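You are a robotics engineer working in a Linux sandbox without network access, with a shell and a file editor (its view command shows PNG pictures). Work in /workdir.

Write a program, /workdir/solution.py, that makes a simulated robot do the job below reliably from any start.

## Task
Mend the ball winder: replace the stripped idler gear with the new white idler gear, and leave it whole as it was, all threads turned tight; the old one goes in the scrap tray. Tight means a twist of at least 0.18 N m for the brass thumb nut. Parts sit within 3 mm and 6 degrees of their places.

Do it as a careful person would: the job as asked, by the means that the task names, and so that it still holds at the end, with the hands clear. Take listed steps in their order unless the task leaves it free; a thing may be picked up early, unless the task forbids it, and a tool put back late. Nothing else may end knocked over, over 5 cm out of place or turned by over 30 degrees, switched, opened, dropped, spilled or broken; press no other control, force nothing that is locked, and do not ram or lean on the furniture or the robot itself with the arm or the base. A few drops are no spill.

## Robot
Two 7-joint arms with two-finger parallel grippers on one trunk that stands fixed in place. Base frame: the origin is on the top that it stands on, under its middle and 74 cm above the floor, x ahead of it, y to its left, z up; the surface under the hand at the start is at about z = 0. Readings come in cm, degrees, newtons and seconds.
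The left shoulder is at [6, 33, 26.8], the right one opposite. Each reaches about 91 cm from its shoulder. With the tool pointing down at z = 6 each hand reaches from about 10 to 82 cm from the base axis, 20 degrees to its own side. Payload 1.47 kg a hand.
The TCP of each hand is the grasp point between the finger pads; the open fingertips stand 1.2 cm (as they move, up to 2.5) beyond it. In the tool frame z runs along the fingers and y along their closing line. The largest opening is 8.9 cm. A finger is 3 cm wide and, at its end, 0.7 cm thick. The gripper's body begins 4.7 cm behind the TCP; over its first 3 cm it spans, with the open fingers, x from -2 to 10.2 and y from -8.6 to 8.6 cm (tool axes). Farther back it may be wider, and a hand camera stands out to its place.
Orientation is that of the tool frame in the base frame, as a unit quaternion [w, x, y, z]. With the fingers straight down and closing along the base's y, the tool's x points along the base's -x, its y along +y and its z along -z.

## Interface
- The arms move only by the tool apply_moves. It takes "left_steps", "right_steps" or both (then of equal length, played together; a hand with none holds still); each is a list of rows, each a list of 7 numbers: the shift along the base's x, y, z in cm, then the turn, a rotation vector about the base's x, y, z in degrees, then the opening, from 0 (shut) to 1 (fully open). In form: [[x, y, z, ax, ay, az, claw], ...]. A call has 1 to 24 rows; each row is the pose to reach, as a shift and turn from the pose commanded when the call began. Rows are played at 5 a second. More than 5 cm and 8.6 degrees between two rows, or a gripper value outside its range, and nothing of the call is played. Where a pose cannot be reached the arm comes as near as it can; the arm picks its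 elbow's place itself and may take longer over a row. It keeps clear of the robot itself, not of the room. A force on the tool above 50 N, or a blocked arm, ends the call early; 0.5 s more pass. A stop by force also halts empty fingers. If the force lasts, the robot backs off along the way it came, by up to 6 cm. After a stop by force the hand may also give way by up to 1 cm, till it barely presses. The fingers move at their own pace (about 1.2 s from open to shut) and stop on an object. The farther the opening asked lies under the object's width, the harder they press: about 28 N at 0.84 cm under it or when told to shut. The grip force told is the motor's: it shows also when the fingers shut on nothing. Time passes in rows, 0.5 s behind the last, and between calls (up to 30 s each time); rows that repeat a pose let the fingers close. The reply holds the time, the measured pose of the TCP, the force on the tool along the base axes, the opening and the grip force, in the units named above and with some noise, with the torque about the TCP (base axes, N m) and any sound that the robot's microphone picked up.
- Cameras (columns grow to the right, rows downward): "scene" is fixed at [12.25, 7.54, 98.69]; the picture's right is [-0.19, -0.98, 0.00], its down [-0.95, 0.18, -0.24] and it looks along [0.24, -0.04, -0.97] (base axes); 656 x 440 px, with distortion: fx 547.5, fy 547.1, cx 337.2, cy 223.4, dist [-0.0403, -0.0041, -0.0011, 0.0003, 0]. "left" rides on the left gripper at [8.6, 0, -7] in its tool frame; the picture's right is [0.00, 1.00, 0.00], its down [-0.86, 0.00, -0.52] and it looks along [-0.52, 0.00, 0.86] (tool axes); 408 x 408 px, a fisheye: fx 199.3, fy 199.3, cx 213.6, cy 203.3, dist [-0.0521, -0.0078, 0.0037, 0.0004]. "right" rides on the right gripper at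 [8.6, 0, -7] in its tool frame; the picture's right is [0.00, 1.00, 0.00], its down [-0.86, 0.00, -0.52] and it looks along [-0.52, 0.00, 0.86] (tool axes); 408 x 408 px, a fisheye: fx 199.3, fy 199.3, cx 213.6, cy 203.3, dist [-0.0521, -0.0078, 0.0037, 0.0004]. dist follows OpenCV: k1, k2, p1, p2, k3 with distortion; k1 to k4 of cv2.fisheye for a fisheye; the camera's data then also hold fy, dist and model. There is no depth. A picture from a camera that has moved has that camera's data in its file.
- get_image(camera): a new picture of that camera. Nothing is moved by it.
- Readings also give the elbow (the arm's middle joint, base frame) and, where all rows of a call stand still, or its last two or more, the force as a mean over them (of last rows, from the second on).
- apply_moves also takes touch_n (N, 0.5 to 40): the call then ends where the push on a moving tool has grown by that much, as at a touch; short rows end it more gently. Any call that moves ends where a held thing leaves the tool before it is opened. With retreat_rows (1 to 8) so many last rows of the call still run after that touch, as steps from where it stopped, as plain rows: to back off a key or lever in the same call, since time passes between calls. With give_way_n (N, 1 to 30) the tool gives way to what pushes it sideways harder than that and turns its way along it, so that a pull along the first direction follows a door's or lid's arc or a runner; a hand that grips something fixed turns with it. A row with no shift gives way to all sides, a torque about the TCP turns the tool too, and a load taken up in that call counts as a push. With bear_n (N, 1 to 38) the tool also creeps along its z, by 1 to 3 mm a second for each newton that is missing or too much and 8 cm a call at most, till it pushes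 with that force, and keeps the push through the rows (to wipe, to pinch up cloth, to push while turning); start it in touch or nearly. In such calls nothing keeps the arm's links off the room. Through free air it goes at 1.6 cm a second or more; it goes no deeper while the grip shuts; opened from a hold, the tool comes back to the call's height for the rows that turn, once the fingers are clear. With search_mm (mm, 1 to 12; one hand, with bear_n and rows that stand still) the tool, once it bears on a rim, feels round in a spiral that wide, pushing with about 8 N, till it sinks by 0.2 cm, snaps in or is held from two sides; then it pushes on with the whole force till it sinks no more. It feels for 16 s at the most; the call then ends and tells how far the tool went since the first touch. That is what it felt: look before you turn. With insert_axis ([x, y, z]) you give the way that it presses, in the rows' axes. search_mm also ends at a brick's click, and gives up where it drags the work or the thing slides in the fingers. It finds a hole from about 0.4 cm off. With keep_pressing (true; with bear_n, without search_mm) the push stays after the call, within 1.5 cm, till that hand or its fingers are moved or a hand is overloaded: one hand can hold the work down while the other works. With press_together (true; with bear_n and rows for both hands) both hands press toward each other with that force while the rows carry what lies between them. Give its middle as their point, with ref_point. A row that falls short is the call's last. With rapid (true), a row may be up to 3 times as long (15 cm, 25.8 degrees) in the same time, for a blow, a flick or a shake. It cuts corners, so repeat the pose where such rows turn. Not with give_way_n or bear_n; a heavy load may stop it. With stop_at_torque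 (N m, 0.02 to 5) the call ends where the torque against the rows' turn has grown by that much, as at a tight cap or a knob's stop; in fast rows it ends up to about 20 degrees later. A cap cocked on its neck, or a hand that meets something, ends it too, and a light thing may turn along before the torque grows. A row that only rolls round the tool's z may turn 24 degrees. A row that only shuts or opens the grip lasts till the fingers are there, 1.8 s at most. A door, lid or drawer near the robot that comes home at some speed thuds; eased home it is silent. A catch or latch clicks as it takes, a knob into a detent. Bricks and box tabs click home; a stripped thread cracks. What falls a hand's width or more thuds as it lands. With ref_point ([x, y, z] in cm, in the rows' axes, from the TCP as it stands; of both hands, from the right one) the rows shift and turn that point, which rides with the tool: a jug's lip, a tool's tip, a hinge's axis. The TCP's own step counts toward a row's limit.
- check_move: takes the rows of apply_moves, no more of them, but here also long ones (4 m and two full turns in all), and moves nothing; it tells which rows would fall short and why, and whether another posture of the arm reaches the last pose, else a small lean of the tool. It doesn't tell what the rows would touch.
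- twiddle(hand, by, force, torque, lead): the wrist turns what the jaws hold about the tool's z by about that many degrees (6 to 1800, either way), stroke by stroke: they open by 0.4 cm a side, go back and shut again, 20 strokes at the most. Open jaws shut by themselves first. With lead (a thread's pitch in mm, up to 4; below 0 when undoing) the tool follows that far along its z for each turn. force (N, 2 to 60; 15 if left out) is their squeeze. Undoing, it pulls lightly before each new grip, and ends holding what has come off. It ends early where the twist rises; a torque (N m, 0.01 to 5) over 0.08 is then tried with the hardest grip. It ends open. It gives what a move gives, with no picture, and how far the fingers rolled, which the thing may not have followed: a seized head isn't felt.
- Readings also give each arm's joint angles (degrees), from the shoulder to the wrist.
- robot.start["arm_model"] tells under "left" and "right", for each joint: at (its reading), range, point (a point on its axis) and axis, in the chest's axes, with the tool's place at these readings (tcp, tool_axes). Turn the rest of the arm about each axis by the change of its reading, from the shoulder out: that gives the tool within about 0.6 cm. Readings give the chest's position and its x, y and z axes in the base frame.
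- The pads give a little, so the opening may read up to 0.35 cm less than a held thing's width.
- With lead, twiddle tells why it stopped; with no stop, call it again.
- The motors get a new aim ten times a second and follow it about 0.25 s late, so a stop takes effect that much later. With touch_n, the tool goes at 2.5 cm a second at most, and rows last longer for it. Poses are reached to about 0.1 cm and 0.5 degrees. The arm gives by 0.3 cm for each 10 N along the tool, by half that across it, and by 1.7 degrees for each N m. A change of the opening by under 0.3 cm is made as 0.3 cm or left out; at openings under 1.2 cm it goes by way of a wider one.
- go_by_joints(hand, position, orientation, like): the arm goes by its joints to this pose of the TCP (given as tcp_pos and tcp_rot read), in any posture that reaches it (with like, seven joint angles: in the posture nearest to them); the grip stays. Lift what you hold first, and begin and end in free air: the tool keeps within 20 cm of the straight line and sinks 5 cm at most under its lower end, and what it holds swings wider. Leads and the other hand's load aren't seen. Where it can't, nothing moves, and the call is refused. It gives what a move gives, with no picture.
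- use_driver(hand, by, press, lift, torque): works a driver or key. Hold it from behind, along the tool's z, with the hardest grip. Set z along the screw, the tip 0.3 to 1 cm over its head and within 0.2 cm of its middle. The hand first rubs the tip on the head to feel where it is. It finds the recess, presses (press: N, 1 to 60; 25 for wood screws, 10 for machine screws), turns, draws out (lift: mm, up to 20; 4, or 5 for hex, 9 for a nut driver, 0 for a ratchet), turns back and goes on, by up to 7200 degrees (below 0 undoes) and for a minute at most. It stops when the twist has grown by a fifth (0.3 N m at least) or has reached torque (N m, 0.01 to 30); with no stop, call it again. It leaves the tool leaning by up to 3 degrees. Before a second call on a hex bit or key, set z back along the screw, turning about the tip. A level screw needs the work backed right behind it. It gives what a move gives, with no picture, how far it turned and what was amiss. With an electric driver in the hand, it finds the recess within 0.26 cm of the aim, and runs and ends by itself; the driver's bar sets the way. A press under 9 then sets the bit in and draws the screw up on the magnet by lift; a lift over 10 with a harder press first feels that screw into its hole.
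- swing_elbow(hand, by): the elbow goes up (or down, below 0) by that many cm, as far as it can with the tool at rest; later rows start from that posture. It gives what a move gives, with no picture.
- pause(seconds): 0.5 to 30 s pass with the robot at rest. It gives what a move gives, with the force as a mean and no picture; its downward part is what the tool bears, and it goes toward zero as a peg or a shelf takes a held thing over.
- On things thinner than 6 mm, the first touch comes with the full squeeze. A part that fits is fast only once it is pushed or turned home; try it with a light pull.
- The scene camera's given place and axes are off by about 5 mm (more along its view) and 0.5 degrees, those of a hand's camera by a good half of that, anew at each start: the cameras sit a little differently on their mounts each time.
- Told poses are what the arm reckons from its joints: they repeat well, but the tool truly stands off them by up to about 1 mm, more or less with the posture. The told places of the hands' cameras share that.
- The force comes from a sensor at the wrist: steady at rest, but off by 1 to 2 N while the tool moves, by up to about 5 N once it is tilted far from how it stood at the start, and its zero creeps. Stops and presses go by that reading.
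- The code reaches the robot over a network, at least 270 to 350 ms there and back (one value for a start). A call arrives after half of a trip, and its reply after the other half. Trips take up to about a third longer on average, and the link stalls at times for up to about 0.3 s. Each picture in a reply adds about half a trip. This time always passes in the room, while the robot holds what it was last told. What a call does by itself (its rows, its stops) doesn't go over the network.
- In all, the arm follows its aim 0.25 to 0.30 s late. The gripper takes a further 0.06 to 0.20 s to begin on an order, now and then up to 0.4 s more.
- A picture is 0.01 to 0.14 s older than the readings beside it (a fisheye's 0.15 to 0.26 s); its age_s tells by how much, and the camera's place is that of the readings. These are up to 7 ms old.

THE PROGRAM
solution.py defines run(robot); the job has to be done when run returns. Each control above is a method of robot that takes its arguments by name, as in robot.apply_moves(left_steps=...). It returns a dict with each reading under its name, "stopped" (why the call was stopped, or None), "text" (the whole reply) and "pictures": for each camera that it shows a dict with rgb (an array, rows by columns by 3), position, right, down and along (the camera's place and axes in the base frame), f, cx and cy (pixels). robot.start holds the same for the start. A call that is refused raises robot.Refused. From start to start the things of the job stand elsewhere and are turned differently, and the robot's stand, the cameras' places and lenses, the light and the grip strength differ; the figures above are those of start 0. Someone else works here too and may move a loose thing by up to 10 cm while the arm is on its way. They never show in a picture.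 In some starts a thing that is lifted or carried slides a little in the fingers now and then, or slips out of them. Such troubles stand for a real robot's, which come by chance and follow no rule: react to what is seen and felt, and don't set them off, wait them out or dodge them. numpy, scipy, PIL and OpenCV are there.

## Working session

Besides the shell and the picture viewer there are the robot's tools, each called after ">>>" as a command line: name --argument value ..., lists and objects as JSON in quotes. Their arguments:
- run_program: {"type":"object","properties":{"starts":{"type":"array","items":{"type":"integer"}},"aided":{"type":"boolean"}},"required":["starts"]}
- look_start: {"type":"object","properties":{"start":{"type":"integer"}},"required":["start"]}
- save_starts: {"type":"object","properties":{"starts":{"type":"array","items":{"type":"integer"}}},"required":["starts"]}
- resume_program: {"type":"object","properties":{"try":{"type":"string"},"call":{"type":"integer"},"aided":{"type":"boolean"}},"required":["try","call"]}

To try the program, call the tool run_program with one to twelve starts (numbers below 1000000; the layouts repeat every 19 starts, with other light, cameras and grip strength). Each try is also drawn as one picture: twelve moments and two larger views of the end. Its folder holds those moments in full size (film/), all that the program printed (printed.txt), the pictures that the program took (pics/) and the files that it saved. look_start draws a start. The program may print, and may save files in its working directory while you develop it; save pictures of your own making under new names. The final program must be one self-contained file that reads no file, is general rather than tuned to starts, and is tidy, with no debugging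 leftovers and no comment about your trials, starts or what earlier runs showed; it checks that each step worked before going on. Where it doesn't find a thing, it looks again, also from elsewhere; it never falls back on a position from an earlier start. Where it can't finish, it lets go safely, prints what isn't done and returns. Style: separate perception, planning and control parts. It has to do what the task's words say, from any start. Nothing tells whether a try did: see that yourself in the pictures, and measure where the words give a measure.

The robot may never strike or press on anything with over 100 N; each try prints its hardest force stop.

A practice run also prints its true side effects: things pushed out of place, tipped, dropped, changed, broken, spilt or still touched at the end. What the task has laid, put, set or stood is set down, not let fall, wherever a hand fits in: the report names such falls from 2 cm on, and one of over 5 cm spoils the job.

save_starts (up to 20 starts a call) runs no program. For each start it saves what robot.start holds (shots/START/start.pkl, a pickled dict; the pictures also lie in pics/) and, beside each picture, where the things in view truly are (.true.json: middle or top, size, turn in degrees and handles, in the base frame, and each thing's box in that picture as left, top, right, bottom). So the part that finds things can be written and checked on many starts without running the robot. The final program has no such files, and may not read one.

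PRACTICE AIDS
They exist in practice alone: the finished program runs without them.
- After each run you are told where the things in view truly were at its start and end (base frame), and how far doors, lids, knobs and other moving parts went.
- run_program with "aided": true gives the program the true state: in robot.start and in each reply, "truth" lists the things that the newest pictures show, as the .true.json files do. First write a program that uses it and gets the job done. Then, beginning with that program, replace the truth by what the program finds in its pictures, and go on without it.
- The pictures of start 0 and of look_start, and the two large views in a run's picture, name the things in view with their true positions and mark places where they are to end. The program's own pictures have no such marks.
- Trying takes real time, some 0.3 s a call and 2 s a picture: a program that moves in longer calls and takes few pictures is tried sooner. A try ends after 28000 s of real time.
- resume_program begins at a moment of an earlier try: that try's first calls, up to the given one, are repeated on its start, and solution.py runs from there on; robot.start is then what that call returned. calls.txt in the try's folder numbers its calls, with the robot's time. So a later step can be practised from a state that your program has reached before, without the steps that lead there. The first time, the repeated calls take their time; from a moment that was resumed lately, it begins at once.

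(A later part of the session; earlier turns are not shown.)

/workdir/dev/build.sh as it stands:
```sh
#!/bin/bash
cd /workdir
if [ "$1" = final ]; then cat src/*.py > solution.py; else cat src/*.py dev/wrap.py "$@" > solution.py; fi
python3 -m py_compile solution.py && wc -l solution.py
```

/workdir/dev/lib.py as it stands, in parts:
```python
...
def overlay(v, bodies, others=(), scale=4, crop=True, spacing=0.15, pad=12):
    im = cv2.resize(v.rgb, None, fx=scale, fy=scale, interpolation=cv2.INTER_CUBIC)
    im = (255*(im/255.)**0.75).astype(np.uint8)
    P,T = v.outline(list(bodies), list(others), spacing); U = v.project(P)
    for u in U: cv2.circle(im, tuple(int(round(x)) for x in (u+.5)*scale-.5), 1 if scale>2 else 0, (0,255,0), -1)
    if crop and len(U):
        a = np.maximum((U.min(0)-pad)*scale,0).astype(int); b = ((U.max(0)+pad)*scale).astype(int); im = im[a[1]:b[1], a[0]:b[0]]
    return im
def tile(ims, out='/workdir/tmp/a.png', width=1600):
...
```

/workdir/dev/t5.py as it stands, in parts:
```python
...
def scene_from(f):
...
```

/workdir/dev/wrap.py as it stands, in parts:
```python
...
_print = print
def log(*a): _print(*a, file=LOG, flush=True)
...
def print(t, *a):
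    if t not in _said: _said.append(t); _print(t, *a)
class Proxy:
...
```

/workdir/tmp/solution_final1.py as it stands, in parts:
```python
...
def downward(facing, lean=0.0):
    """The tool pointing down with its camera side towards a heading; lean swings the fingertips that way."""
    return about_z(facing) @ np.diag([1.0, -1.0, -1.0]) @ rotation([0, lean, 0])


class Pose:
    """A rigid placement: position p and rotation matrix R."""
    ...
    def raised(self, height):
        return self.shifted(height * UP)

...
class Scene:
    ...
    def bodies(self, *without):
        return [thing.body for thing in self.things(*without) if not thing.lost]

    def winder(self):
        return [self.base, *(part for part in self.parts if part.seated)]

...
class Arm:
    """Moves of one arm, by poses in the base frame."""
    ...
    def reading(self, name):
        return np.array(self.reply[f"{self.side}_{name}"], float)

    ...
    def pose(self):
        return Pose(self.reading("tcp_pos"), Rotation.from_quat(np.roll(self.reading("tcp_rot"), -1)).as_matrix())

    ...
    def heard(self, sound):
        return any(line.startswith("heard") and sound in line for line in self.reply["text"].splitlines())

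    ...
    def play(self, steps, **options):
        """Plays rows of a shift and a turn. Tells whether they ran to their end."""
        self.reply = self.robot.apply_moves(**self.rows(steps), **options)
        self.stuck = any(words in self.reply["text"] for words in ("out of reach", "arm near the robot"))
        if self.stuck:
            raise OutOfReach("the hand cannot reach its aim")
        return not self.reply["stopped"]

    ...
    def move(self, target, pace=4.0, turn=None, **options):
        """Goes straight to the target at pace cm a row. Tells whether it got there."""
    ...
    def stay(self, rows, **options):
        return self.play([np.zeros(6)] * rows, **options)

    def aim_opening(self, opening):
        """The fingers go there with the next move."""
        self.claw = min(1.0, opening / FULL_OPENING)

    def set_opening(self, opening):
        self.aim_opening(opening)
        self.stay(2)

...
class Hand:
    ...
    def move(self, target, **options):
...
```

```bash
cd /workdir && grep -nE "^(==|!!|  )" runs/033_start65/log.txt | grep -v settle | cut -c1-170 | sed -n '/fitting the white/,$p' | head -50; grep -n "taking off the crank" -A45 runs/033_start70/log.txt | grep -v settle | cut -c1-240 | head -75
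```

```text
318:== fitting the white gear
322:   confirm white gear -> True [37.65 -8.07  0.9 ]  e=0.76/136 cpu=0.0
331:   confirm white gear -> True [37.66 -8.13  0.9 ]  e=0.74/129 cpu=0.0
336:   confirm white gear -> True [37.72 -8.09  0.9 ]  e=0.68/107 cpu=0.0
341:   pose_in_hand white gear -> moved [ 0.01 -0.01 -0.03] [0. 0. 0.] [35.56 10.86  8.25]  e=0.77/106 cpu=0.1
342:   follow_winder winder -> True [35.5  11.79  0.9 ]  e=0.75/436 cpu=0.3
346:   pose_in_hand white gear -> moved [-0.01 -0.    0.05] [0. 0. 0.] [35.51 10.82  5.1 ]  e=0.77/107 cpu=0.1
347:   follow_winder winder -> True [35.46 11.88  0.9 ]  e=0.70/417 cpu=0.3
356:   follow_winder winder -> True [35.52 11.83  0.9 ]  e=0.65/525 cpu=0.3
357:   sits_home white gear -> True [35.51 10.83  2.6 ]  e=0.68/121 cpu=0.0 dz=0.16
358:== fitting the cover
362:   confirm cover -> True [46.59 13.86  0.9 ]  e=0.75/370 cpu=0.2
368:   confirm cover -> True [46.58 13.86  0.9 ]  e=0.74/370 cpu=0.2
373:   confirm cover -> True [46.63 13.86  0.9 ]  e=0.77/344 cpu=0.2
378:   pose_in_hand cover -> moved [ 0.02 -0.   -0.02] [ 0.02 -0.    0.01] [35.59 11.85  8.22]  e=0.76/345 cpu=0.1
379:   follow_winder winder -> False [35.52 11.83  0.9 ]  e=0.38/710 cpu=0.3
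380:  > survey left []
388:   survey winder -> False [35.52 11.83  0.9 ]  e=0.47/2296 cpu=0.8
389:   find_winder winder -> False [35.52 11.83  0.9 ]  e=0.47/2296 cpu=0.1
390:!! SETBACK the winder does not look as it should
391:== fitting the cover
395:   pose_in_hand cover -> moved [-0.   -0.04 -0.01] [-0.21  0.   -0.01] [35.49 11.82  8.19]  e=0.77/344 cpu=0.1
396:   follow_winder winder -> False [35.52 11.83  0.9 ]  e=0.33/708 cpu=0.3
397:  > survey left []
405:   survey winder -> False [35.52 11.83  0.9 ]  e=0.49/2295 cpu=0.9
406:   find_winder winder -> False [35.52 11.83  0.9 ]  e=0.49/2295 cpu=0.1
407:!! SETBACK the winder does not look as it should
408:== fitting the cover
412:   pose_in_hand cover -> moved [0.01 0.04 0.03] [0.01 0.   0.03] [35.55 11.86  8.17]  e=0.77/344 cpu=0.1
413:   follow_winder winder -> False [35.52 11.83  0.9 ]  e=0.34/712 cpu=0.4
414:  > survey left []
422:   survey winder -> False [35.52 11.83  0.9 ]  e=0.48/2299 cpu=0.9
423:   find_winder winder -> False [35.52 11.83  0.9 ]  e=0.48/2299 cpu=0.1
424:!! SETBACK the winder does not look as it should
425:== fitting the cover
429:   pose_in_hand cover -> moved [-0.    0.01  0.01] [ 0.04 -0.   -0.02] [35.45 11.87  8.21]  e=0.75/342 cpu=0.1
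430:   follow_winder winder -> False [35.52 11.83  0.9 ]  e=0.31/710 cpu=0.4
431:  > survey left []
440:   survey winder -> False [35.52 11.83  0.9 ]  e=0.47/2298 cpu=0.8
441:   find_winder winder -> False [35.52 11.83  0.9 ]  e=0.47/2298 cpu=0.1
442:!! SETBACK the winder does not look as it should
443:== fitting the cover
447:   pose_in_hand cover -> moved [-0.02 -0.    0.  ] [-0.03  0.   -0.06] [35.51 11.87  8.27]  e=0.75/344 cpu=0.1
448:   follow_winder winder -> False [35.52 11.83  0.9 ]  e=0.33/710 cpu=0.3
449:  > survey left []
457:   survey winder -> False [35.52 11.83  0.9 ]  e=0.45/2296 cpu=0.8
458:   find_winder winder -> False [35.52 11.83  0.9 ]  e=0.45/2296 cpu=0.1
459:!! SETBACK the winder does not look as it should
460:== fitting the cover
464:   pose_in_hand cover -> moved [ 0.01  0.   -0.01] [ 0.13 -0.    0.03] [35.56 11.77  8.24]  e=0.75/344 cpu=0.1
75:== taking off the crank
76-#34 r t=65 2 [0.   0.   1.91 0.   0.   0.   0.54]  p=[ 33.34 -41.13  14.13] f=89.8 tl=0.5 F=[-0.4  0.  -0.1] T=-0.01 o=4.73 j7=-98 
77-#35 r t=68 12 [  2.25  22.23   0.01   0.13  -0.51 -90.14   0.54]  p=[ 35.61 -18.83  14.17] f=-0.3 tl=0.2 F=[-0.3  0.2  0.3] T=0.00 o=4.73 j7=16 
78-#36 r t=69 2 [-0.02 -0.07 -1.57 -0.23  0.    0.04  0.54]  p=[ 35.58 -18.93  12.6 ] f=-0.3 tl=0.3 F=[-0.3  0.1  0.3] T=-0.01 o=4.73 j7=16 
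79-#37 picture
80-   follow_winder winder -> True [ 35.57 -23.1    0.9 ]  e=0.76/1122 cpu=0.4
82-#38 r t=71 1 [ 0.01  0.03  0.    0.23 -0.12  0.11  0.54]  p=[ 35.55 -18.94  12.56] f=-0.3 tl=0.3 F=[-0.5  0.2  0.3] T=0.01 o=4.73 j7=16 
83-#39 r t=74 8 [ 0.04  0.04 -3.96  0.23 -0.12  0.11  0.54] {'touch_n': 4.0} p=[ 35.6  -18.88   8.56] f=-0.3 tl=0.4 F=[0.  0.2 0.1] T=-0.01 o=4.73 j7=17 
84-#40 picture
85-   follow_winder winder -> True [ 35.57 -23.11   0.9 ]  e=0.80/1062 cpu=0.4
86-#41 r t=76 1 [-0.01 -0.03  0.04 -0.34  0.12  0.11  0.54]  p=[ 35.6  -18.89   8.68] f=0.2 tl=0.3 F=[-0.3  0.   0.1] T=0.00 o=4.73 j7=17 
87-#42 r t=78 2 [0. 0. 0. 0. 0. 0. 0.]  p=[ 35.6  -18.78   8.7 ] f=0.3 tl=0.2 F=[-0.7  2.6  0.3] T=0.00 o=3.2 j7=17 
88-#43 r t=80 7 [0.  0.  1.8 0.  0.  0.  0. ] {'touch_n': 14} p=[ 35.62 -18.9   10.44] f=0.2 tl=0.3 F=[-0.2 -0.1 -0.1] T=0.00 o=3.2 j7=16 heard: pop
89-  > park right ['']
90-#44 r t=81 1 [0.  0.  0.8 0.  0.  0.  0. ]  p=[ 35.61 -18.91  11.26] f=0.2 tl=0.3 F=[ 0.  -0.2 -0.3] T=-0.01 o=3.2 j7=16 
91-#45 r t=83 5 [-7.96  9.97 -0.02  0.23 -0.   -0.47  0.  ]  p=[27.67 -8.95 11.23] f=-0.5 tl=0.3 F=[-0.3 -0.3  0.2] T=-0.01 o=3.2 j7=32 
92-#46 r t=84 3 [-0.02  0.01 -4.33 -0.11  0.34  0.22  0.  ]  p=[27.66 -8.92  6.92] f=-0.3 tl=0.1 F=[ 0.2 -0.1  0.5] T=-0.01 o=1.39 j7=36 stopped in row 3 (right hand): the held thing left the tool; the commanded pose is now the measured one
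93-#47 r t=86 4 [0. 0. 0. 0. 0. 0. 0.]  p=[27.65 -8.91  6.93] f=-0.3 tl=0.1 F=[-0.1  0.   0.5] T=-0.01 o=1.39 j7=36 
94-!! SETBACK the hand was stopped on its way
95:== taking off the crank
96-  > survey right []
97-#48 r t=88 8 [ 0.    0.   11.57  0.    0.    0.    0.  ]  p=[27.61 -8.95 18.54] f=-0.3 tl=0.1 F=[ 0.   0.3 -0.1] T=-0.01 o=1.39 j7=31 
98-#49 r t=92 12 [  7.96 -14.16  -0.04  -0.09  -0.09 -89.95   0.  ]  p=[ 35.64 -23.04  18.45] f=-90.3 tl=0.4 F=[-0.4  0.1  0.2] T=0.00 o=1.39 j7=90 
99-#50 picture
100-#51 r t=96 12 [-0.07 -0.07  0.05 -0.13  0.38 90.03  0.  ]  p=[ 35.53 -23.15  18.51] f=-0.1 tl=0.4 F=[-0.8  0.3 -0.2] T=-0.02 o=1.39 j7=10 
101-#52 picture
102-#53 r t=99 12 [ 0.04  0.04 -0.01  0.36  0.18 89.82  0.  ]  p=[ 35.63 -23.14  18.48] f=89.6 tl=0.2 F=[-0.5 -0.1 -0.1] T=-0.01 o=1.39 j7=-72 
103-#54 picture
104-   survey winder -> True [ 35.56 -23.11   0.9 ]  e=0.75/2812 cpu=1.0
108-  > park right ['']
109-#55 r t=104 12 [ -8.01  14.19  -7.24   0.16   0.09 -89.76   0.  ]  p=[27.58 -8.92 11.22] f=0.0 tl=0.4 F=[-0.4  0.1 -0.4] T=0.01 o=1.39 j7=33 
110-#56 r t=106 3 [ 0.04 -0.03 -4.32 -0.34  0.23 -0.16  0.  ]  p=[27.63 -8.9   6.98] f=-0.3 tl=0.3 F=[-0.1  0.1  1.4] T=0.00 o=1.39 j7=37 
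111-#57 picture
112-   pose_in_hand crank -> moved [-0. -0. -1.] [-0.08 -6.28 -2.6 ] [27.61 -9.04  2.98]  e=0.49/71 cpu=0.1
113-#58 r t=108 1 [0.43 0.95 0.   0.26 6.16 0.17 0.  ]  p=[28.04 -7.95  6.91] f=-0.3 tl=6.7 F=[-0.1 -0.8  1.7] T=-0.04 o=1.39 j7=35 
114-#59 r t=109 3 [ 0.02 -0.   -1.43  0.02 -0.26  0.18  0.  ] {'touch_n': 3.0} p=[28.02 -7.98  6.86] f=-0.3 tl=6.7 F=[ 0.  -0.1  0.1] T=0.00 o=1.39 j7=35 stopped in row 2 (right hand): the force on the tool changed by as much as was asked; 
115-#60 r t=111 4 [0. 0. 0. 0. 0. 0. 0.]  p=[28.04 -7.96  6.88] f=-0.2 tl=6.7 F=[-0.1 -0.2  0. ] T=-0.01 o=1.39 j7=35 
116-#61 r t=112 17 [ 0.02  0.01 -3.2  -0.1  -0.26  0.07  0.  ] {'touch_n': 3.0} p=[28.02 -8.    6.68] f=-0.3 tl=6.2 F=[-0.3 -0.2  0.7] T=-0.01 o=1.36 j7=36 stopped in row 3 (right hand): the force on the tool changed by as much as was asked
117-#62 r t=114 4 [0. 0. 0. 0. 0. 0. 0.]  p=[28.02 -7.99  6.68] f=-0.3 tl=6.2 F=[-0.2 -0.4  0.5] T=-0.01 o=1.36 j7=36 
118-#63 r t=115 2 [0. 0. 3. 0. 0. 0. 0.]  p=[28.03 -7.98  9.66] f=-0.3 tl=6.2 F=[-0.2 -0.1  0.2] T=-0.01 o=1.36 j7=33 
119-!! SETBACK the crank did not meet its place
120:== taking off the crank
121-  > survey right []
122-#64 r t=117 6 [0.   0.   8.84 0.   0.   0.   0.  ]  p=[28.05 -7.99 18.54] f=-0.3 tl=6.2 F=[-0.2  0.1 -0.3] T=-0.01 o=1.36 j7=31 
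123-#65 r t=120 12 [  7.51 -15.12  -0.04  -4.78  -4.94 -89.78   0.  ]  p=[ 35.55 -23.14  18.42] f=-89.8 tl=0.4 F=[0.1 0.1 0.1] T=-0.01 o=1.36 j7=90 
124-#66 picture
125-#67 r t=124 12 [ 0.01  0.03  0.08 -0.38  0.26 89.62  0.  ]  p=[ 35.51 -23.08  18.57] f=-0.3 tl=0.2 F=[ 0.1  0.2 -0.4] T=-0.01 o=1.36 j7=10 
126-#68 picture
127-#69 r t=128 12 [ 0.05 -0.03 -0.07  0.18 -0.   90.12  0.  ]  p=[ 35.59 -23.1   18.45] f=89.7 tl=0.3 F=[-0.3  0.4  0. ] T=0.00 o=1.36 j7=-71 
128-#70 picture
129-   survey winder -> True [ 35.55 -23.1    0.9 ]  e=0.74/2771 cpu=1.0
133-  > park right ['']
134-#71 r t=132 5 [-10.17   1.44  -7.53  -6.39   0.34   0.4    0.  ]  p=[ 25.39 -21.69  10.93] f=90.1 tl=6.3 F=[-0.2  0.   0.4] T=0.00 o=1.36 j7=-59 
135-#72 r t=133 3 [ 0.03  0.03 -3.05 -0.15 -0.41 -0.05  0.  ]  p=[ 25.41 -21.67   7.87] f=90.2 tl=6.5 F=[ 0.3  0.1 -0.2] T=-0.01 o=1.36 j7=-58 
136-#73 picture
137-   pose_in_hand crank -> moved [0.   0.   0.42] [ 0.    0.   -0.36] [ 25.55 -22.12   4.31]  e=0.35/62 cpu=0.1
138-#74 r t=135 1 [ 0.01  1.01  0.    0.1   0.15 -0.08  0.  ]  p=[ 25.5  -20.63   7.9 ] f=90.2 tl=6.5 F=[-0.1  0.3 -0.2] T=0.00 o=1.36 j7=-56 
139-#75 r t=137 6 [-0.08 -0.03 -2.84  0.1   0.15 -0.08  0.  ] {'touch_n': 3.0} p=[ 25.5  -20.61   6.65] f=90.2 tl=6.5 F=[0.1 0.  0.5] T=0.00 o=1.36 j7=-56 stopped in row 5 (right hand): the force on the tool changed by as much as was asked;
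140-#76 r t=138 4 [0. 0. 0. 0. 0. 0. 0.]  p=[ 25.51 -20.61   6.65] f=90.2 tl=6.5 F=[0.1 0.2 0.1] T=0.00 o=1.36 j7=-56 
141-#77 r t=140 17 [-0.09 -0.05 -3.39  0.1   0.15 -0.08  0.  ] {'touch_n': 3.0} p=[ 25.52 -20.6    6.65] f=90.2 tl=6.5 F=[0.  0.3 0.4] T=0.00 o=1.36 j7=-56 stopped in row 2 (right hand): the force on the tool changed by as much as was asked
142-#78 r t=141 4 [0. 0. 0. 0. 0. 0. 0.]  p=[ 25.52 -20.6    6.65] f=90.2 tl=6.5 F=[0.1 0.4 0.4] T=0.00 o=1.36 j7=-56 
143-#79 r t=142 2 [0. 0. 3. 0. 0. 0. 0.]  p=[ 25.38 -20.59   9.62] f=90.2 tl=6.5 F=[-0.4  0.1 -0.4] T=0.01 o=1.36 j7=-56 
144-!! SETBACK the crank did not meet its place
145:== taking off the crank
146-  > survey right []
147-#80 r t=144 6 [0.   0.   8.88 0.   0.   0.   0.  ]  p=[ 25.4  -20.66  18.53] f=90.2 tl=6.5 F=[0.1 0.6 0. ] T=-0.01 o=1.36 j7=-58 
148-#81 r t=146 4 [10.15 -2.44 -0.03  6.49  0.16 -0.13  0.  ]  p=[ 35.59 -23.14  18.49] f=89.8 tl=0.3 F=[-0.1  0.3 -0.6] T=0.00 o=1.36 j7=-71 
149-#82 picture
150-#83 r t=150 12 [ -0.04   0.04   0.01  -0.25   0.13 -89.8    0.  ]  p=[ 35.55 -23.09  18.48] f=-0.1 tl=0.2 F=[-0.5 -0.2 -0.3] T=-0.01 o=1.36 j7=11 
151-#84 picture
152-#85 r t=154 12 [ -0.    -0.01   0.02  -0.18  -0.   -89.85   0.  ]  p=[ 35.56 -23.06  18.53] f=-89.8 tl=0.3 F=[-0.1  0.2  0.2] T=0.00 o=1.36 j7=91 
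153-#86 picture
154-   survey winder -> True [ 35.57 -23.12   0.9 ]  e=0.77/2708 cpu=1.1
158-  > park right ['']
159-#87 r t=158 5 [-9.86  3.5  -8.03  6.31  0.26 -0.09  0.  ]  p=[ 25.72 -19.54  10.51] f=-89.8 tl=6.2 F=[ 0.2 -0.2 -0.5] T=0.01 o=1.36 j7=92 
```

```bash
cd /workdir && grep -n "picture" runs/033_start65/log.txt | sed -n '36,46p'; cat > tmp/q.py <<'EOF'
exec(open('/workdir/dev/t5.py').read().split("if __name__")[0])
import re
fs=sorted(glob.glob('/workdir/runs/033_start65/p0*.pkl'))
L=open('/workdir/runs/033_start65/log.txt').read()
n=int(re.findall(r'#(\d+) picture\n   pose_in_hand cover[^\n]*\n   follow_winder winder -> False',L)[0]); print(n)
fs=[f for f in fs if int(f[-8:-4])>=n][:4]
ims=[]
for f in fs:
    sc,v,r=scene_from(f); ims.append(overlay(v,[t.body for t in sc.winder()],sc.bodies(*sc.winder()),scale=2,crop=False,spacing=0.4))
tile(ims,width=1700)
EOF
python3 tmp/q.py; cat src/20_view.py src/25_fit.py
```

```text
360:#255 picture
366:#258 picture
371:#261 picture
377:#265 picture
383:#268 picture
385:#270 picture
387:#272 picture
394:#275 picture
400:#278 picture
402:#280 picture
404:#282 picture
265
# ----------------------------------------------------------------------------
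# Perception: pictures and edge fitting
# ----------------------------------------------------------------------------

EDGE_STRENGTH = 10.0
THROUGH_GLASS = 0.72
MOUNT_SPREAD = np.array([0.3, 0.3, 0.4, 0.4, 0.4, 0.4])


class View:
    """One picture of a hand camera, with the hand that hides part of it."""

    def __init__(self, picture, hand, mount):
        self.told = Pose(picture["position"], np.c_[picture["right"], picture["down"], picture["along"]])
        self.mount = mount
        self.hand = hand
        self.focal = np.array([picture["f"], picture["fy"]])
        self.centre = np.array([picture["cx"], picture["cy"]])
        self.distortion = np.array(picture["dist"], float)
        self.image = cv2.GaussianBlur(picture["rgb"].astype(np.float32), (0, 0), 0.7)
        self.board_colour = np.array([105.0, 85.0, 60.0])
        light = cv2.GaussianBlur(self.image.mean(axis=2), (0, 0), 8)
        self.relief = self.image * (130 / (30 + light))[..., None]
        down, across = np.gradient(self.relief, axis=(0, 1))
        self.structure = np.stack([across * across, 2 * across * down, down * down], axis=-1).sum(axis=2)

    @property
    def camera(self):
        return self.told @ self.mount

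    def project(self, points, camera=None):
        local = (camera or self.camera).inverse()(points)
        off = np.maximum(np.hypot(local[..., 0], local[..., 1]), 1e-9)
        angle = np.arctan2(off, local[..., 2])
        bent = angle * (1 + sum(k * angle ** (2 * i + 2) for i, k in enumerate(self.distortion)))
        bent = np.where(angle < 1.3, bent, angle)
        return self.centre + self.focal * local[..., :2] * (bent / off)[..., None]

    def frames(self, pixels):
        """Which pixels lie well inside the round picture."""
        size = np.array(self.image.shape[1::-1])
        return ((np.linalg.norm(pixels - self.centre, axis=-1) < 0.475 * size[0])
                & np.all((pixels > 5) & (pixels < size - 6), axis=-1))

    def sees(self, points, bodies, clearly=False):
        """Which points lie in the picture with no body, nor the hand, in front; clearly: not even one of glass."""
        seen = self.frames(self.project(points))
        eye = self.camera.p
        for body in [*bodies, self.hand]:
            local, local_eye = body.pose.inverse()(points), body.pose.inverse()(eye)
            margin = 0.08 if body is self.hand else -0.02
            for solid in body.solids:
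                if solid.opaque or clearly and solid.colour == "glass":
                    seen[seen] = ~hides(solid, local[seen], local_eye, margin)
        return seen

    def mask(self, bodies, margin=2):
        """A picture that is 1 where the bodies stand."""
        mask = np.zeros(self.image.shape[:2], np.float32)
        for body in bodies:
            for solid in body.solids:
                pixels = np.clip(self.project(body.pose(solid.corners())), -999, 999)
                cv2.fillConvexPoly(mask, cv2.convexHull(np.round(pixels).astype(np.int32)), 1)
        return cv2.dilate(mask, np.ones((2 * margin + 1,) * 2)) if margin else mask

    def outline(self, bodies, others, spacing=0.25):
        """The edge points of the bodies that are in sight, and their tangents."""
        parts = [body.edges(self.camera.p, spacing) for body in bodies]
        points, tangents = (np.concatenate(column) for column in zip(*parts))
        seen = self.sees(points, [*bodies, *others])
        return points[seen], tangents[seen]

    def normals(self, points, tangents):
        along = unit(self.project(points + 0.02 * tangents) - self.project(points))
        return np.stack([-along[..., 1], along[..., 0]], axis=-1)

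    def edge_response(self, pixels, normals):
        """From 0 to 1: how clearly the picture changes across each normal."""
        x, y = normals.T
        energy = np.sum(sample(self.structure, pixels) * np.c_[x * x, x * y, y * y], axis=-1)
        strength = np.sqrt(np.maximum(energy, 0))
        return strength / (strength + EDGE_STRENGTH)

    def find_edges(self, pixels, normals, reach):
        """The offset and the strength of the likeliest edge along each normal."""
        offsets = np.arange(-reach - 1, reach + 1.01, 0.5)
        along = normals[:, None, ::-1] * (1, -1)
        spots = pixels[:, None] + offsets[:, None] * normals[:, None]
        profile = sum(sample(self.relief, spots + k * along) for k in (-1, 0, 1)) / 3
        slope = np.linalg.norm(profile[:, 2:] - profile[:, :-2], axis=-1)
        offsets = offsets[1:-1]
        left, middle, right = slope[:, :-2], slope[:, 1:-1], slope[:, 2:]
        peaks = middle * (middle >= left) * (middle > right)
        best = np.argmax(peaks * np.exp(-(offsets[1:-1] / reach) ** 2), axis=1)
        left, middle, right, peak = (a[np.arange(len(best)), best] for a in (left, middle, right, peaks))
        fine = 0.25 * (left - right) / np.minimum(left - 2 * middle + right, -1e-6)
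        return offsets[1:-1][best] + np.clip(fine, -0.25, 0.25), peak


def sample(image, pixels):
    flat = pixels.reshape(-1, 2)
    planes = image.reshape(*image.shape[:2], -1)
    values = [map_coordinates(planes[..., k], flat.T[::-1], order=1, mode="nearest") for k in range(planes.shape[2])]
    return np.stack(values, axis=-1).reshape(pixels.shape[:-1] + image.shape[2:])


def hides(solid, points, eye, margin):
    """Whether the solid stands between each point and the eye."""
    low, high = solid.box()
    ray = eye - points
    ray = np.where(np.abs(ray) < 1e-9, 1e-9, ray)
    a, b = (low - margin - points) / ray, (high + margin - points) / ray
    enter = np.maximum(np.minimum(a, b).max(axis=1), 0.004)
    leave = np.minimum(np.maximum(a, b).min(axis=1), 1)
    hidden = enter < leave
    steps = enter[hidden, None] + (leave - enter)[hidden, None] * np.linspace(0.02, 0.98, 16)
    hidden[hidden] = solid.holds(points[hidden, None] + steps[..., None] * ray[hidden, None], margin).any(axis=1)
    return hidden


def fit_edges(bodies, views, others, spread, axes=None, mount_spread=None, reaches=(3, 2, 1.5, 1.5)):
    """Moves the bodies as one so that their edges fall on those of the pictures.

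    spread tells how far the first body may be off: three shifts and three turns, in the
    given axes. With mount_spread the place of the camera on its mount is fitted too.
    Returns the pose of the first body.
    """
    axes = np.eye(3) if axes is None else axes
    start, first_mount = bodies[0].pose, views[0].mount
    spread = np.r_[spread, np.zeros(6) if mount_spread is None else mount_spread]
    free = np.flatnonzero(spread)

    def unpack(state):
        return start.nudged(np.r_[axes @ state[:3], axes @ state[3:6]]), first_mount @ Pose().nudged(state[6:])

    state = np.zeros(12)
    for reach in reaches:
        pose = unpack(state)[0]
        moved = moved_together(bodies, pose)
        rows, misses, weights = [], [], []
        for view in views:
            points, tangents = view.outline(moved, others)
            pixels, normals = view.project(points), view.normals(points, tangents)
            offsets, strengths = view.find_edges(pixels, normals, reach)
            columns = []
            for index in free:
                varied, varied_mount = unpack(state + 1e-3 * np.eye(12)[index])
                shifted = view.project((varied @ pose.inverse())(points), view.told @ varied_mount)
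                columns.append(np.sum((shifted - pixels) * normals, axis=1) / 1e-3)
            rows.append(np.stack(columns, axis=1))
            misses.append(offsets)
            weights.append(strengths ** 2 / (strengths ** 2 + EDGE_STRENGTH ** 2))
        state[free] += robust_step(np.concatenate(rows), np.concatenate(misses), np.concatenate(weights),
                                   state[free], spread[free], reach / 3)
        for view in views:
            view.mount = unpack(state)[1]
    return unpack(state)[0]


def robust_step(rows, misses, weights, state, spread, scale):
    """A least-squares step that plays down stray edges and keeps near the prior."""
    step = np.zeros(len(state))
    for width in scale * np.array([4, 2, 1, 1, 1]):
        trust = weights / (1 + ((misses - rows @ step) / width) ** 2) ** 2
        step = np.linalg.solve((rows.T * trust) @ rows + np.diag(spread ** -2.0),
                               rows.T @ (trust * misses) - state / spread ** 2)
    return step


def align(bodies, views, others, steps, axes=None, doubt=0.001):
    """Tries the steps (shifts and turns in the given axes) and returns the pose whose edges suit best.

    doubt is the share of its score that a pose loses for each cm, or each 10 degrees, of its step.
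    """
    axes = np.eye(3) if axes is None else axes
    start = bodies[0].pose
    steps = np.array(list(itertools.product(*steps)), float)
    shifts = steps[:, :3] @ axes.T
    turns = rotation(steps[:, 3:] @ axes.T)
    score = np.zeros(len(steps))
    for view in views:
        points, tangents = view.outline(bodies, others)
        every = 1 + len(points) // 250
        points, tangents = points[::every], tangents[::every]
        moved = start.p + shifts[:, None] + (points - start.p) @ turns.transpose(0, 2, 1)
        score += view.edge_response(view.project(moved), view.normals(points, tangents)).sum(axis=1)
    best = np.argmax(score * (1 - doubt * np.linalg.norm(steps * (1, 1, 1, 0.1, 0.1, 0.1), axis=1)))
    return Pose(start.p + shifts[best], turns[best] @ start.R)


def moved_together(bodies, pose):
    motion = pose @ bodies[0].pose.inverse()
    return [bodies[0].at(pose), *(body.at(motion @ body.pose) for body in bodies[1:])]


def edge_match(bodies, views, others):
    """The share of the edges in sight that the pictures show, and their count. Fewer are expected through glass."""
    hits, expected = [], 0.0
    for view in views:
        points, tangents = view.outline(bodies, others)
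        offsets, strengths = view.find_edges(view.project(points), view.normals(points, tangents), 2.5)
        hits.extend(ramp(np.abs(offsets), 1.5, 0.8) * ramp(strengths, 3, 7))
        expected += np.where(view.sees(points, [*bodies, *others], clearly=True), 1, THROUGH_GLASS).sum()
    return (sum(hits) / expected if hits else 0.0), len(hits)


def calibrate(bodies, views, others):
    """Finds the camera's true place on its mount and the pose of the bodies from several sides."""
    points = bodies[0].pose.inverse()(np.concatenate([body.cloud()[::40] for body in bodies]))
    seen = []
    for view in views:
        pose = align(bodies, [view], others, [span(1.4, 0.2), span(1.4, 0.2), [0], [0], [0], span(4, 2)])
        pose = align(moved_together(bodies, pose), [view], others,
                     [span(0.3, 0.1), span(0.3, 0.1), span(0.9, 0.3), [0], [0], span(1, 0.5)])
        pose = fit_edges(moved_together(bodies, pose), [view], others, [0.5, 0.5, 0.5, 0.7, 0.7, 1])
        seen.append(view.project(pose(points)))

    def unpack(state):
        return pose.nudged(np.r_[state[:2], BOARD_TOP - pose.p[2], 0, 0, 0]).upright(state[2]), Pose().nudged(state[3:])

    def misses(state):
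        placed, mount = unpack(state)
        return np.concatenate([(view.project(placed(points), view.told @ mount) - pixels).ravel()
                               for view, pixels in zip(views, seen)] + [state[3:] / MOUNT_SPREAD])

    placed, mount = unpack(least_squares(misses, np.zeros(9)).x)
    for view in views:
        view.mount = mount
    return fit_edges(moved_together(bodies, placed), views, others, [0.3, 0.3, 0, 0, 0, 1], mount_spread=MOUNT_SPREAD)
```

View /workdir/tmp/a.png

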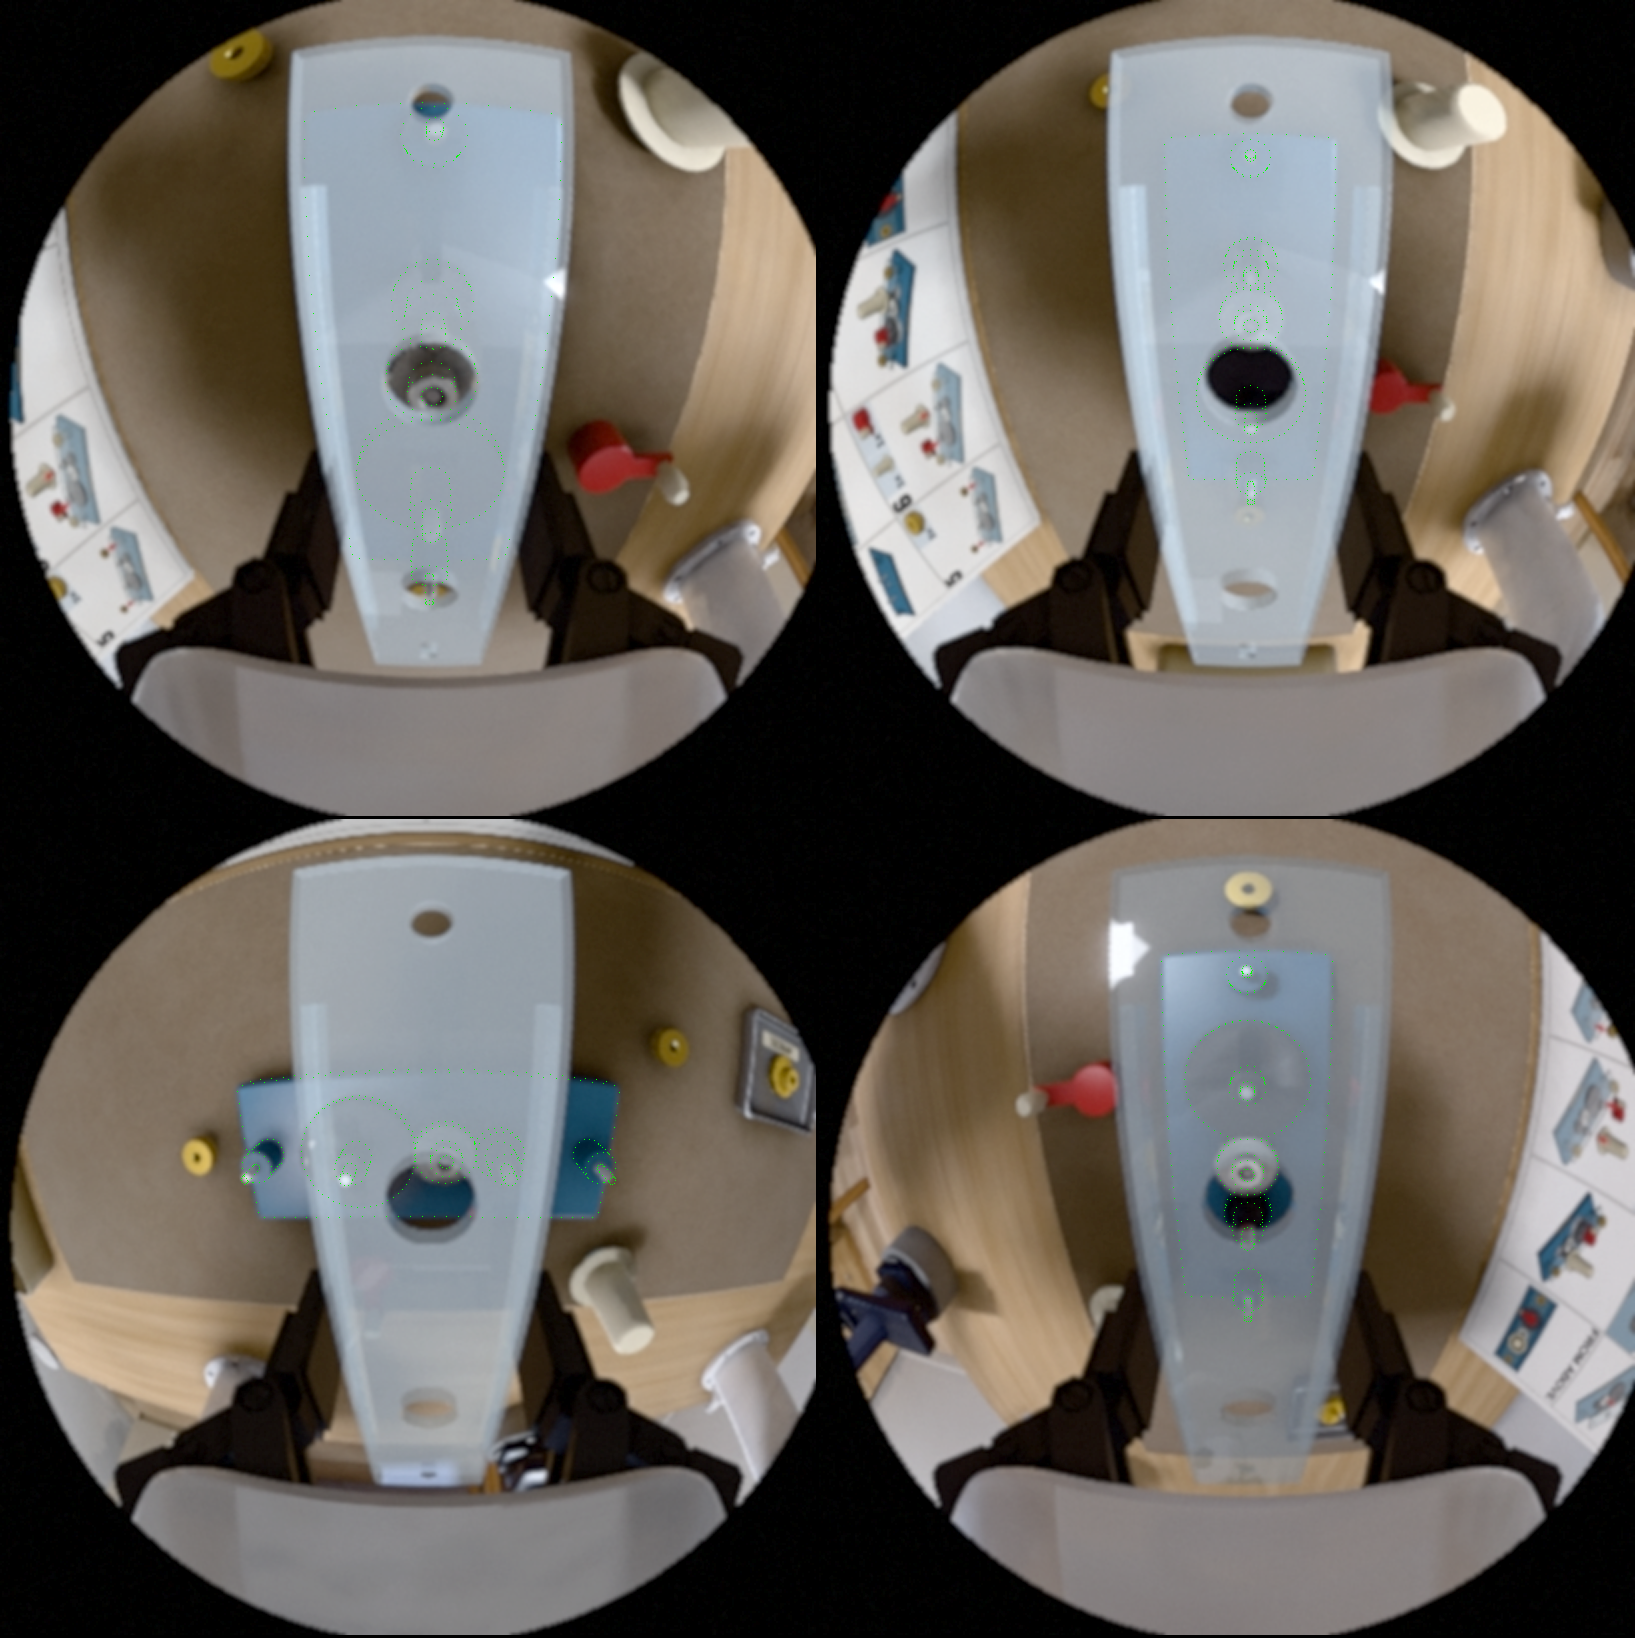

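```bash
cd /workdir && cat > tmp/e_pull.py <<'EOF'
def run(robot):
    global PROXY
    PROXY = Proxy(robot); arm = Arm(PROXY, 'left'); arm.claw = 0
    arm.stay(3)
    for i in range(22):
        arm.play([np.r_[0,0,0.05,0,0,0]]*4)
        _print(i, arm.pose.p, arm.reading('force'), arm.reading('wrist_torque'), arm.heard('pop'))
        if arm.heard('pop'): break
EOF
dev/build.sh tmp/e_pull.py
```

```text
2322 solution.py
```

>>> resume_program --try "033_start73" --call 19

```text
start 73: the program ran to its end; ended at 61 s after 10 calls; force stops 0; side effects: bw cone is still touched; picture: runs/034_start73/film.png
truly, at the start (base frame, cm): drive gear middle [35.5, 16.2, 4.2], turned -90.0 degrees; cone pinion middle [35.5, 7.8, 4.2], turned -90.0 degrees; white idler gear middle [42.2, -4.5, 2.0], turned -36.0 degrees; gear cover middle [35.5, 12.0, 4.6], turned -90.0 degrees; brass thumb nut middle [35.5, 22.2, 6.2], turned -90.0 degrees; brass thumb nut middle [35.5, 1.8, 6.2], turned -90.0 degrees; winder crank middle [34.1, 16.2, 8.1], turned -90.0 degrees; winding cone middle [35.5, 7.8, 10.1], turned -90.0 degrees; stripped idler gear middle [35.5, 11.0, 3.7], turned -90.0 degrees; scrap tray top [44.5, -18.0, 1.3], turned -90.0 degrees; scrap tray middle [44.5, -18.0, 1.9], turned -90.0 degrees; ball winder base middle [35.5, 12.0, 4.0], turned -90.0 degrees; brown project board middle [38.5, 12.0, 0.5], turned -90.0 degrees; winder leaflet middle [67.9, 13.9, 13.3], turned -90.0 degrees; yellow jumper middle [36.2, 73.6, 2.8], its own corners (two of the hem, then the upper outer ends) [[45.9, 72.3, 1.0], [27.7, 64.6, 0.8], [31.6, 72.0, 0.8], [35.7, 79.0, 0.9]], the middle of its top edge [37.7, 66.8, 0.6], 20% lying open; canvas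 basket middle [36.0, 73.4, 3.5], turned -90.0 degrees
truly, at the end (base frame, cm): drive gear middle [35.5, 16.2, 4.2], turned -90.0 degrees; cone pinion middle [35.5, 7.8, 4.2], turned -90.0 degrees; white idler gear middle [42.2, -4.5, 2.0], turned -36.0 degrees; gear cover middle [35.5, 12.0, 4.6], turned -90.0 degrees; brass thumb nut middle [35.5, 22.2, 6.2], turned -90.0 degrees; brass thumb nut middle [35.5, 1.8, 6.2], turned -90.0 degrees; winder crank middle [34.1, 16.2, 8.1], turned -90.0 degrees; winding cone middle [35.4, 7.8, 10.4], turned -90.0 degrees; stripped idler gear middle [35.5, 11.0, 3.7], turned -90.0 degrees; scrap tray top [44.5, -18.0, 1.3], turned -90.0 degrees; ball winder base middle [35.5, 12.0, 4.0], turned -90.0 degrees; brown project board middle [38.5, 12.0, 0.5], turned -90.0 degrees; scrap tray middle [44.5, -18.0, 1.9], turned -90.0 degrees; winder leaflet middle [67.9, 13.9, 13.3], turned -90.0 degrees
0 [35.49  7.66 13.11] [ 1.3 -0.1  0.6] [-0.01  0.   -0.01] False
1 [35.49  7.67 13.11] [ 4.  -1.8 -2.9] [-0.03  0.   -0.02] False
2 [35.48  7.67 13.11] [ 4.  -1.8 -2.8] [-0.04  0.   -0.01] False
3 [35.48  7.67 13.11] [ 3.9 -1.7 -2.8] [-0.05  0.   -0.01] False
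4 [35.48  7.67 13.11] [ 5.1 -2.6 -5.3] [-0.06 -0.01 -0.02] False
5 [35.48  7.67 13.11] [ 3.9 -2.1 -6.3] [-0.07 -0.04 -0.01] False
6 [35.48  7.68 13.11] [ 3.9 -2.1 -6.4] [-0.07 -0.04 -0.01] False
7 [35.47  7.68 13.11] [ 3.7 -2.1 -6.3] [-0.07 -0.05 -0.01] False
8 [35.43  7.71 13.5 ] [ 0.5  0.1 -0.3] [-0.01  0.02 -0.01] True
```

```bash
cd /workdir && cat > tmp/e_pull.py <<'EOF'
def run(robot):
    global PROXY
    PROXY = Proxy(robot); arm = Arm(PROXY, 'left'); arm.claw = 0
    p = arm.pose
    ok = arm.move(p.raised(1.8), pace=0.1, touch_n=20, give_way_n=2)
    _print(ok, p.p, arm.pose.p, arm.pose.tilt, arm.pose.facing, arm.reading('force'), arm.heard('pop'), arm.reply['text'][-300:])
    arm.stay(3); _print(arm.pose.p, arm.reading('force'))
EOF
dev/build.sh tmp/e_pull.py
```

```text
2321 solution.py
```

>>> resume_program --try "033_start73" --call 19

```text
start 73: the program ran to its end; ended at 51 s after 2 calls; force stops 0; side effects: bw cone is still touched; picture: runs/035_start73/film.png
truly, at the start (base frame, cm): drive gear middle [35.5, 16.2, 4.2], turned -90.0 degrees; cone pinion middle [35.5, 7.8, 4.2], turned -90.0 degrees; white idler gear middle [42.2, -4.5, 2.0], turned -36.0 degrees; gear cover middle [35.5, 12.0, 4.6], turned -90.0 degrees; brass thumb nut middle [35.5, 22.2, 6.2], turned -90.0 degrees; brass thumb nut middle [35.5, 1.8, 6.2], turned -90.0 degrees; winder crank middle [34.1, 16.2, 8.1], turned -90.0 degrees; winding cone middle [35.5, 7.8, 10.1], turned -90.0 degrees; stripped idler gear middle [35.5, 11.0, 3.7], turned -90.0 degrees; scrap tray top [44.5, -18.0, 1.3], turned -90.0 degrees; scrap tray middle [44.5, -18.0, 1.9], turned -90.0 degrees; ball winder base middle [35.5, 12.0, 4.0], turned -90.0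 degrees; brown project board middle [38.5, 12.0, 0.5], turned -90.0 degrees; winder leaflet middle [67.9, 13.9, 13.3], turned -90.0 degrees; yellow jumper middle [36.2, 73.6, 2.8], its own corners (two of the hem, then the upper outer ends) [[45.9, 72.3, 1.0], [27.7, 64.6, 0.8], [31.6, 72.0, 0.8], [35.7, 79.0, 0.9]], the middle of its top edge [37.7, 66.8, 0.6], 20% lying open; canvas basket middle [36.0, 73.4, 3.5], turned -90.0 degrees
truly, at the end (base frame, cm): drive gear middle [35.5, 16.2, 4.2], turned -90.0 degrees; cone pinion middle [35.5, 7.8, 4.2], turned -90.0 degrees; white idler gear middle [42.2, -4.5, 2.0], turned -36.0 degrees; gear cover middle [35.5, 12.0, 4.6], turned -90.0 degrees; brass thumb nut middle [35.5, 22.2, 6.2], turned -90.0 degrees; brass thumb nut middle [35.5, 1.8, 6.2], turned -90.0 degrees; winder crank middle [34.1, 16.2, 8.1], turned -90.0 degrees; winding cone middle [35.6, 7.8, 11.8], turned -90.0 degrees; scrap tray top [44.5, -18.0, 1.3], turned -90.0 degrees; ball winder base middle [35.5, 12.0, 4.0], turned -90.0 degrees; brown project board middle [38.5, 12.0, 0.5], turned -90.0 degrees; scrap tray middle [44.5, -18.0, 1.9], turned -90.0 degrees; winder leaflet middle [67.9, 13.9, 13.3], turned -90.0 degrees
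True [35.49  7.66 13.11] [35.61  7.6  14.83] 178.69331581692913 269.8443274469197 [ 0.1  0.  -0.3] True 87
right_grasp_force: 0.0
right_joint angles: [-30.0, -30.3, -9.4, 127.7, -4.9, 82.5, 5.1]
right_elbow: [-3.3, -28.62, 54.69]
left joints allow a turn about the tool's z of: [120.0, -230.0]
chest position: [0.0, -0.02, 26.79]
chest axes: [[1.0, 0.0, 0.0], [0.0, 1.0, 0.0], [0.0, 0.0, 1.0]]
heard: pop
[35.61  7.6  14.83] [ 0.1  0.  -0.2]
```

```bash
cd /workdir && sed -i 's/, give_way_n=2//; s/, arm.reply\[.text.\]\[-300:\]//' tmp/e_pull.py && dev/build.sh tmp/e_pull.py
```

```text
2321 solution.py
```

>>> resume_program --try "033_start73" --call 19

```text
start 73: the program ran to its end; ended at 51 s after 2 calls; force stops 0; side effects: bw cone is still touched; picture: runs/036_start73/film.png
truly, at the start (base frame, cm): drive gear middle [35.5, 16.2, 4.2], turned -90.0 degrees; cone pinion middle [35.5, 7.8, 4.2], turned -90.0 degrees; white idler gear middle [42.2, -4.5, 2.0], turned -36.0 degrees; gear cover middle [35.5, 12.0, 4.6], turned -90.0 degrees; brass thumb nut middle [35.5, 22.2, 6.2], turned -90.0 degrees; brass thumb nut middle [35.5, 1.8, 6.2], turned -90.0 degrees; winder crank middle [34.1, 16.2, 8.1], turned -90.0 degrees; winding cone middle [35.5, 7.8, 10.1], turned -90.0 degrees; stripped idler gear middle [35.5, 11.0, 3.7], turned -90.0 degrees; scrap tray top [44.5, -18.0, 1.3], turned -90.0 degrees; scrap tray middle [44.5, -18.0, 1.9], turned -90.0 degrees; ball winder base middle [35.5, 12.0, 4.0], turned -90.0 degrees; brown project board middle [38.5, 12.0, 0.5], turned -90.0 degrees; winder leaflet middle [67.9, 13.9, 13.3], turned -90.0 degrees; yellow jumper middle [36.2, 73.6, 2.8], its own corners (two of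 the hem, then the upper outer ends) [[45.9, 72.3, 1.0], [27.7, 64.6, 0.8], [31.6, 72.0, 0.8], [35.7, 79.0, 0.9]], the middle of its top edge [37.7, 66.8, 0.6], 20% lying open; canvas basket middle [36.0, 73.4, 3.5], turned -90.0 degrees
truly, at the end (base frame, cm): drive gear middle [35.5, 16.2, 4.2], turned -90.0 degrees; cone pinion middle [35.5, 7.8, 4.2], turned -90.0 degrees; white idler gear middle [42.2, -4.5, 2.0], turned -36.0 degrees; gear cover middle [35.5, 12.0, 4.6], turned -90.0 degrees; brass thumb nut middle [35.5, 22.2, 6.2], turned -90.0 degrees; brass thumb nut middle [35.5, 1.8, 6.2], turned -90.0 degrees; winder crank middle [34.1, 16.2, 8.1], turned -90.0 degrees; winding cone middle [35.4, 7.8, 11.8], turned -90.0 degrees; scrap tray top [44.5, -18.0, 1.3], turned -90.0 degrees; ball winder base middle [35.5, 12.0, 4.0], turned -90.0 degrees; brown project board middle [38.5, 12.0, 0.5], turned -90.0 degrees; scrap tray middle [44.5, -18.0, 1.9], turned -90.0 degrees; winder leaflet middle [67.9, 13.9, 13.3], turned -90.0 degrees
True [35.49  7.66 13.11] [35.42  7.68 14.85] 179.8854721961349 269.9190738115646 [ 0.1  0.  -0.3] True
[35.41  7.68 14.84] [ 0.   0.  -0.2]
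```

```bash
cd /workdir && cat > tmp/e_pull.py <<'EOF'
def run(robot):
    global PROXY
    PROXY = Proxy(robot); arm = Arm(PROXY, 'right')
    arm.aim_opening(4.8)
    arm.move(Pose([29.85,-28.78,16], downward(0.6)), pace=3)
    arm.move(Pose([29.85,-28.78,8.6], downward(0.6)), pace=0.5, touch_n=4)
    arm.set_opening(0)
    for i in range(16):
        arm.play([np.r_[0,0,0.05,0,0,0]]*4)
        _print(i, arm.pose.p, arm.reading('force'), arm.heard('pop'))
        if arm.heard('pop') or arm.pose.p[2] > 9.1: break
EOF
dev/build.sh tmp/e_pull.py
```

```text
2325 solution.py
```

>>> resume_program --try "033_start67" --call 432

```text
start 67: the program ran to its end; ended at 869 s after 9 calls; force stops 0; side effects: bw crank is still touched; picture: runs/037_start67/film.png
truly, at the start (base frame, cm): drive gear middle [30.5, -28.8, 4.2], turned -90.0 degrees; cone pinion middle [30.5, -37.2, 4.2], turned -90.0 degrees; white idler gear middle [38.3, -50.7, 2.0], turned 88.0 degrees; gear cover middle [30.5, -33.0, 4.6], turned -90.0 degrees; brass thumb nut middle [30.5, -22.8, 6.2], turned -90.0 degrees; brass thumb nut middle [30.5, -43.2, 6.2], turned -90.0 degrees; winder crank middle [29.1, -28.8, 8.1], turned -90.0 degrees; winding cone middle [30.5, -37.2, 10.1], turned -90.0 degrees; stripped idler gear middle [30.5, -34.0, 3.7], turned -90.0 degrees; scrap tray top [39.5, -63.0, 1.3], turned -90.0 degrees; scrap tray middle [39.5, -63.0, 1.9], turned -90.0 degrees; winder leaflet middle [62.6, -32.3, 13.3], turned -90.0 degrees; ball winder base middle [30.5, -33.0, 4.0], turned -90.0 degrees; brown project board middle [33.5, -33.0, 0.5], turned -90.0 degrees
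truly, at the end (base frame, cm): drive gear middle [29.8, -28.8, 4.2], turned -89.0 degrees; cone pinion middle [30.0, -37.2, 4.2], turned -89.0 degrees; white idler gear middle [29.9, -34.0, 3.7], turned 89.0 degrees; gear cover middle [29.8, -32.9, 4.6], turned -89.0 degrees; brass thumb nut middle [29.7, -22.8, 6.2], turned 116.0 degrees; brass thumb nut middle [30.1, -43.2, 6.2], turned 59.0 degrees; winder crank middle [28.4, -28.8, 8.4], turned -89.0 degrees; winding cone middle [21.5, -47.9, 5.3], turned -90.0 degrees; stripped idler gear middle [39.5, -63.4, 2.4], turned -90.0 degrees; scrap tray top [39.5, -63.0, 1.3], turned -90.0 degrees; ball winder base middle [29.9, -33.0, 4.0], turned -89.0 degrees; brown project board middle [33.5, -33.0, 0.5], turned -90.0 degrees; winder leaflet middle [62.6, -32.3, 13.3], turned -90.0 degrees; scrap tray middle [39.5, -63.0, 1.9], turned -90.0 degrees; yellow jumper middle [31.2, 28.6, 2.8], its own corners (two of the hem, then the upper outer ends) [[40.9, 27.3, 1.0], [22.7, 19.6, 0.8], [26.6, 27.0, 0.8], [30.7, 34.0, 0.9]], the middle of its top edge [32.7, 21.8, 0.6], 20% lying open; canvas basket middle [31.0, 28.4, 3.5], turned -90.0 degrees
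0 [ 29.88 -28.76   8.63] [-0.2 -0.2  0. ] False
1 [ 29.88 -28.76   8.63] [ 2.1  0.4 -3.4] False
2 [ 29.88 -28.76   8.63] [ 1.3  0.4 -3.8] False
3 [ 29.88 -28.76   8.63] [ 2.6  0.7 -6.6] False
4 [ 29.88 -28.76   8.63] [ 2.5  0.6 -6.6] False
5 [ 29.91 -28.76   8.93] [-0.5  0.1 -0.9] True
```

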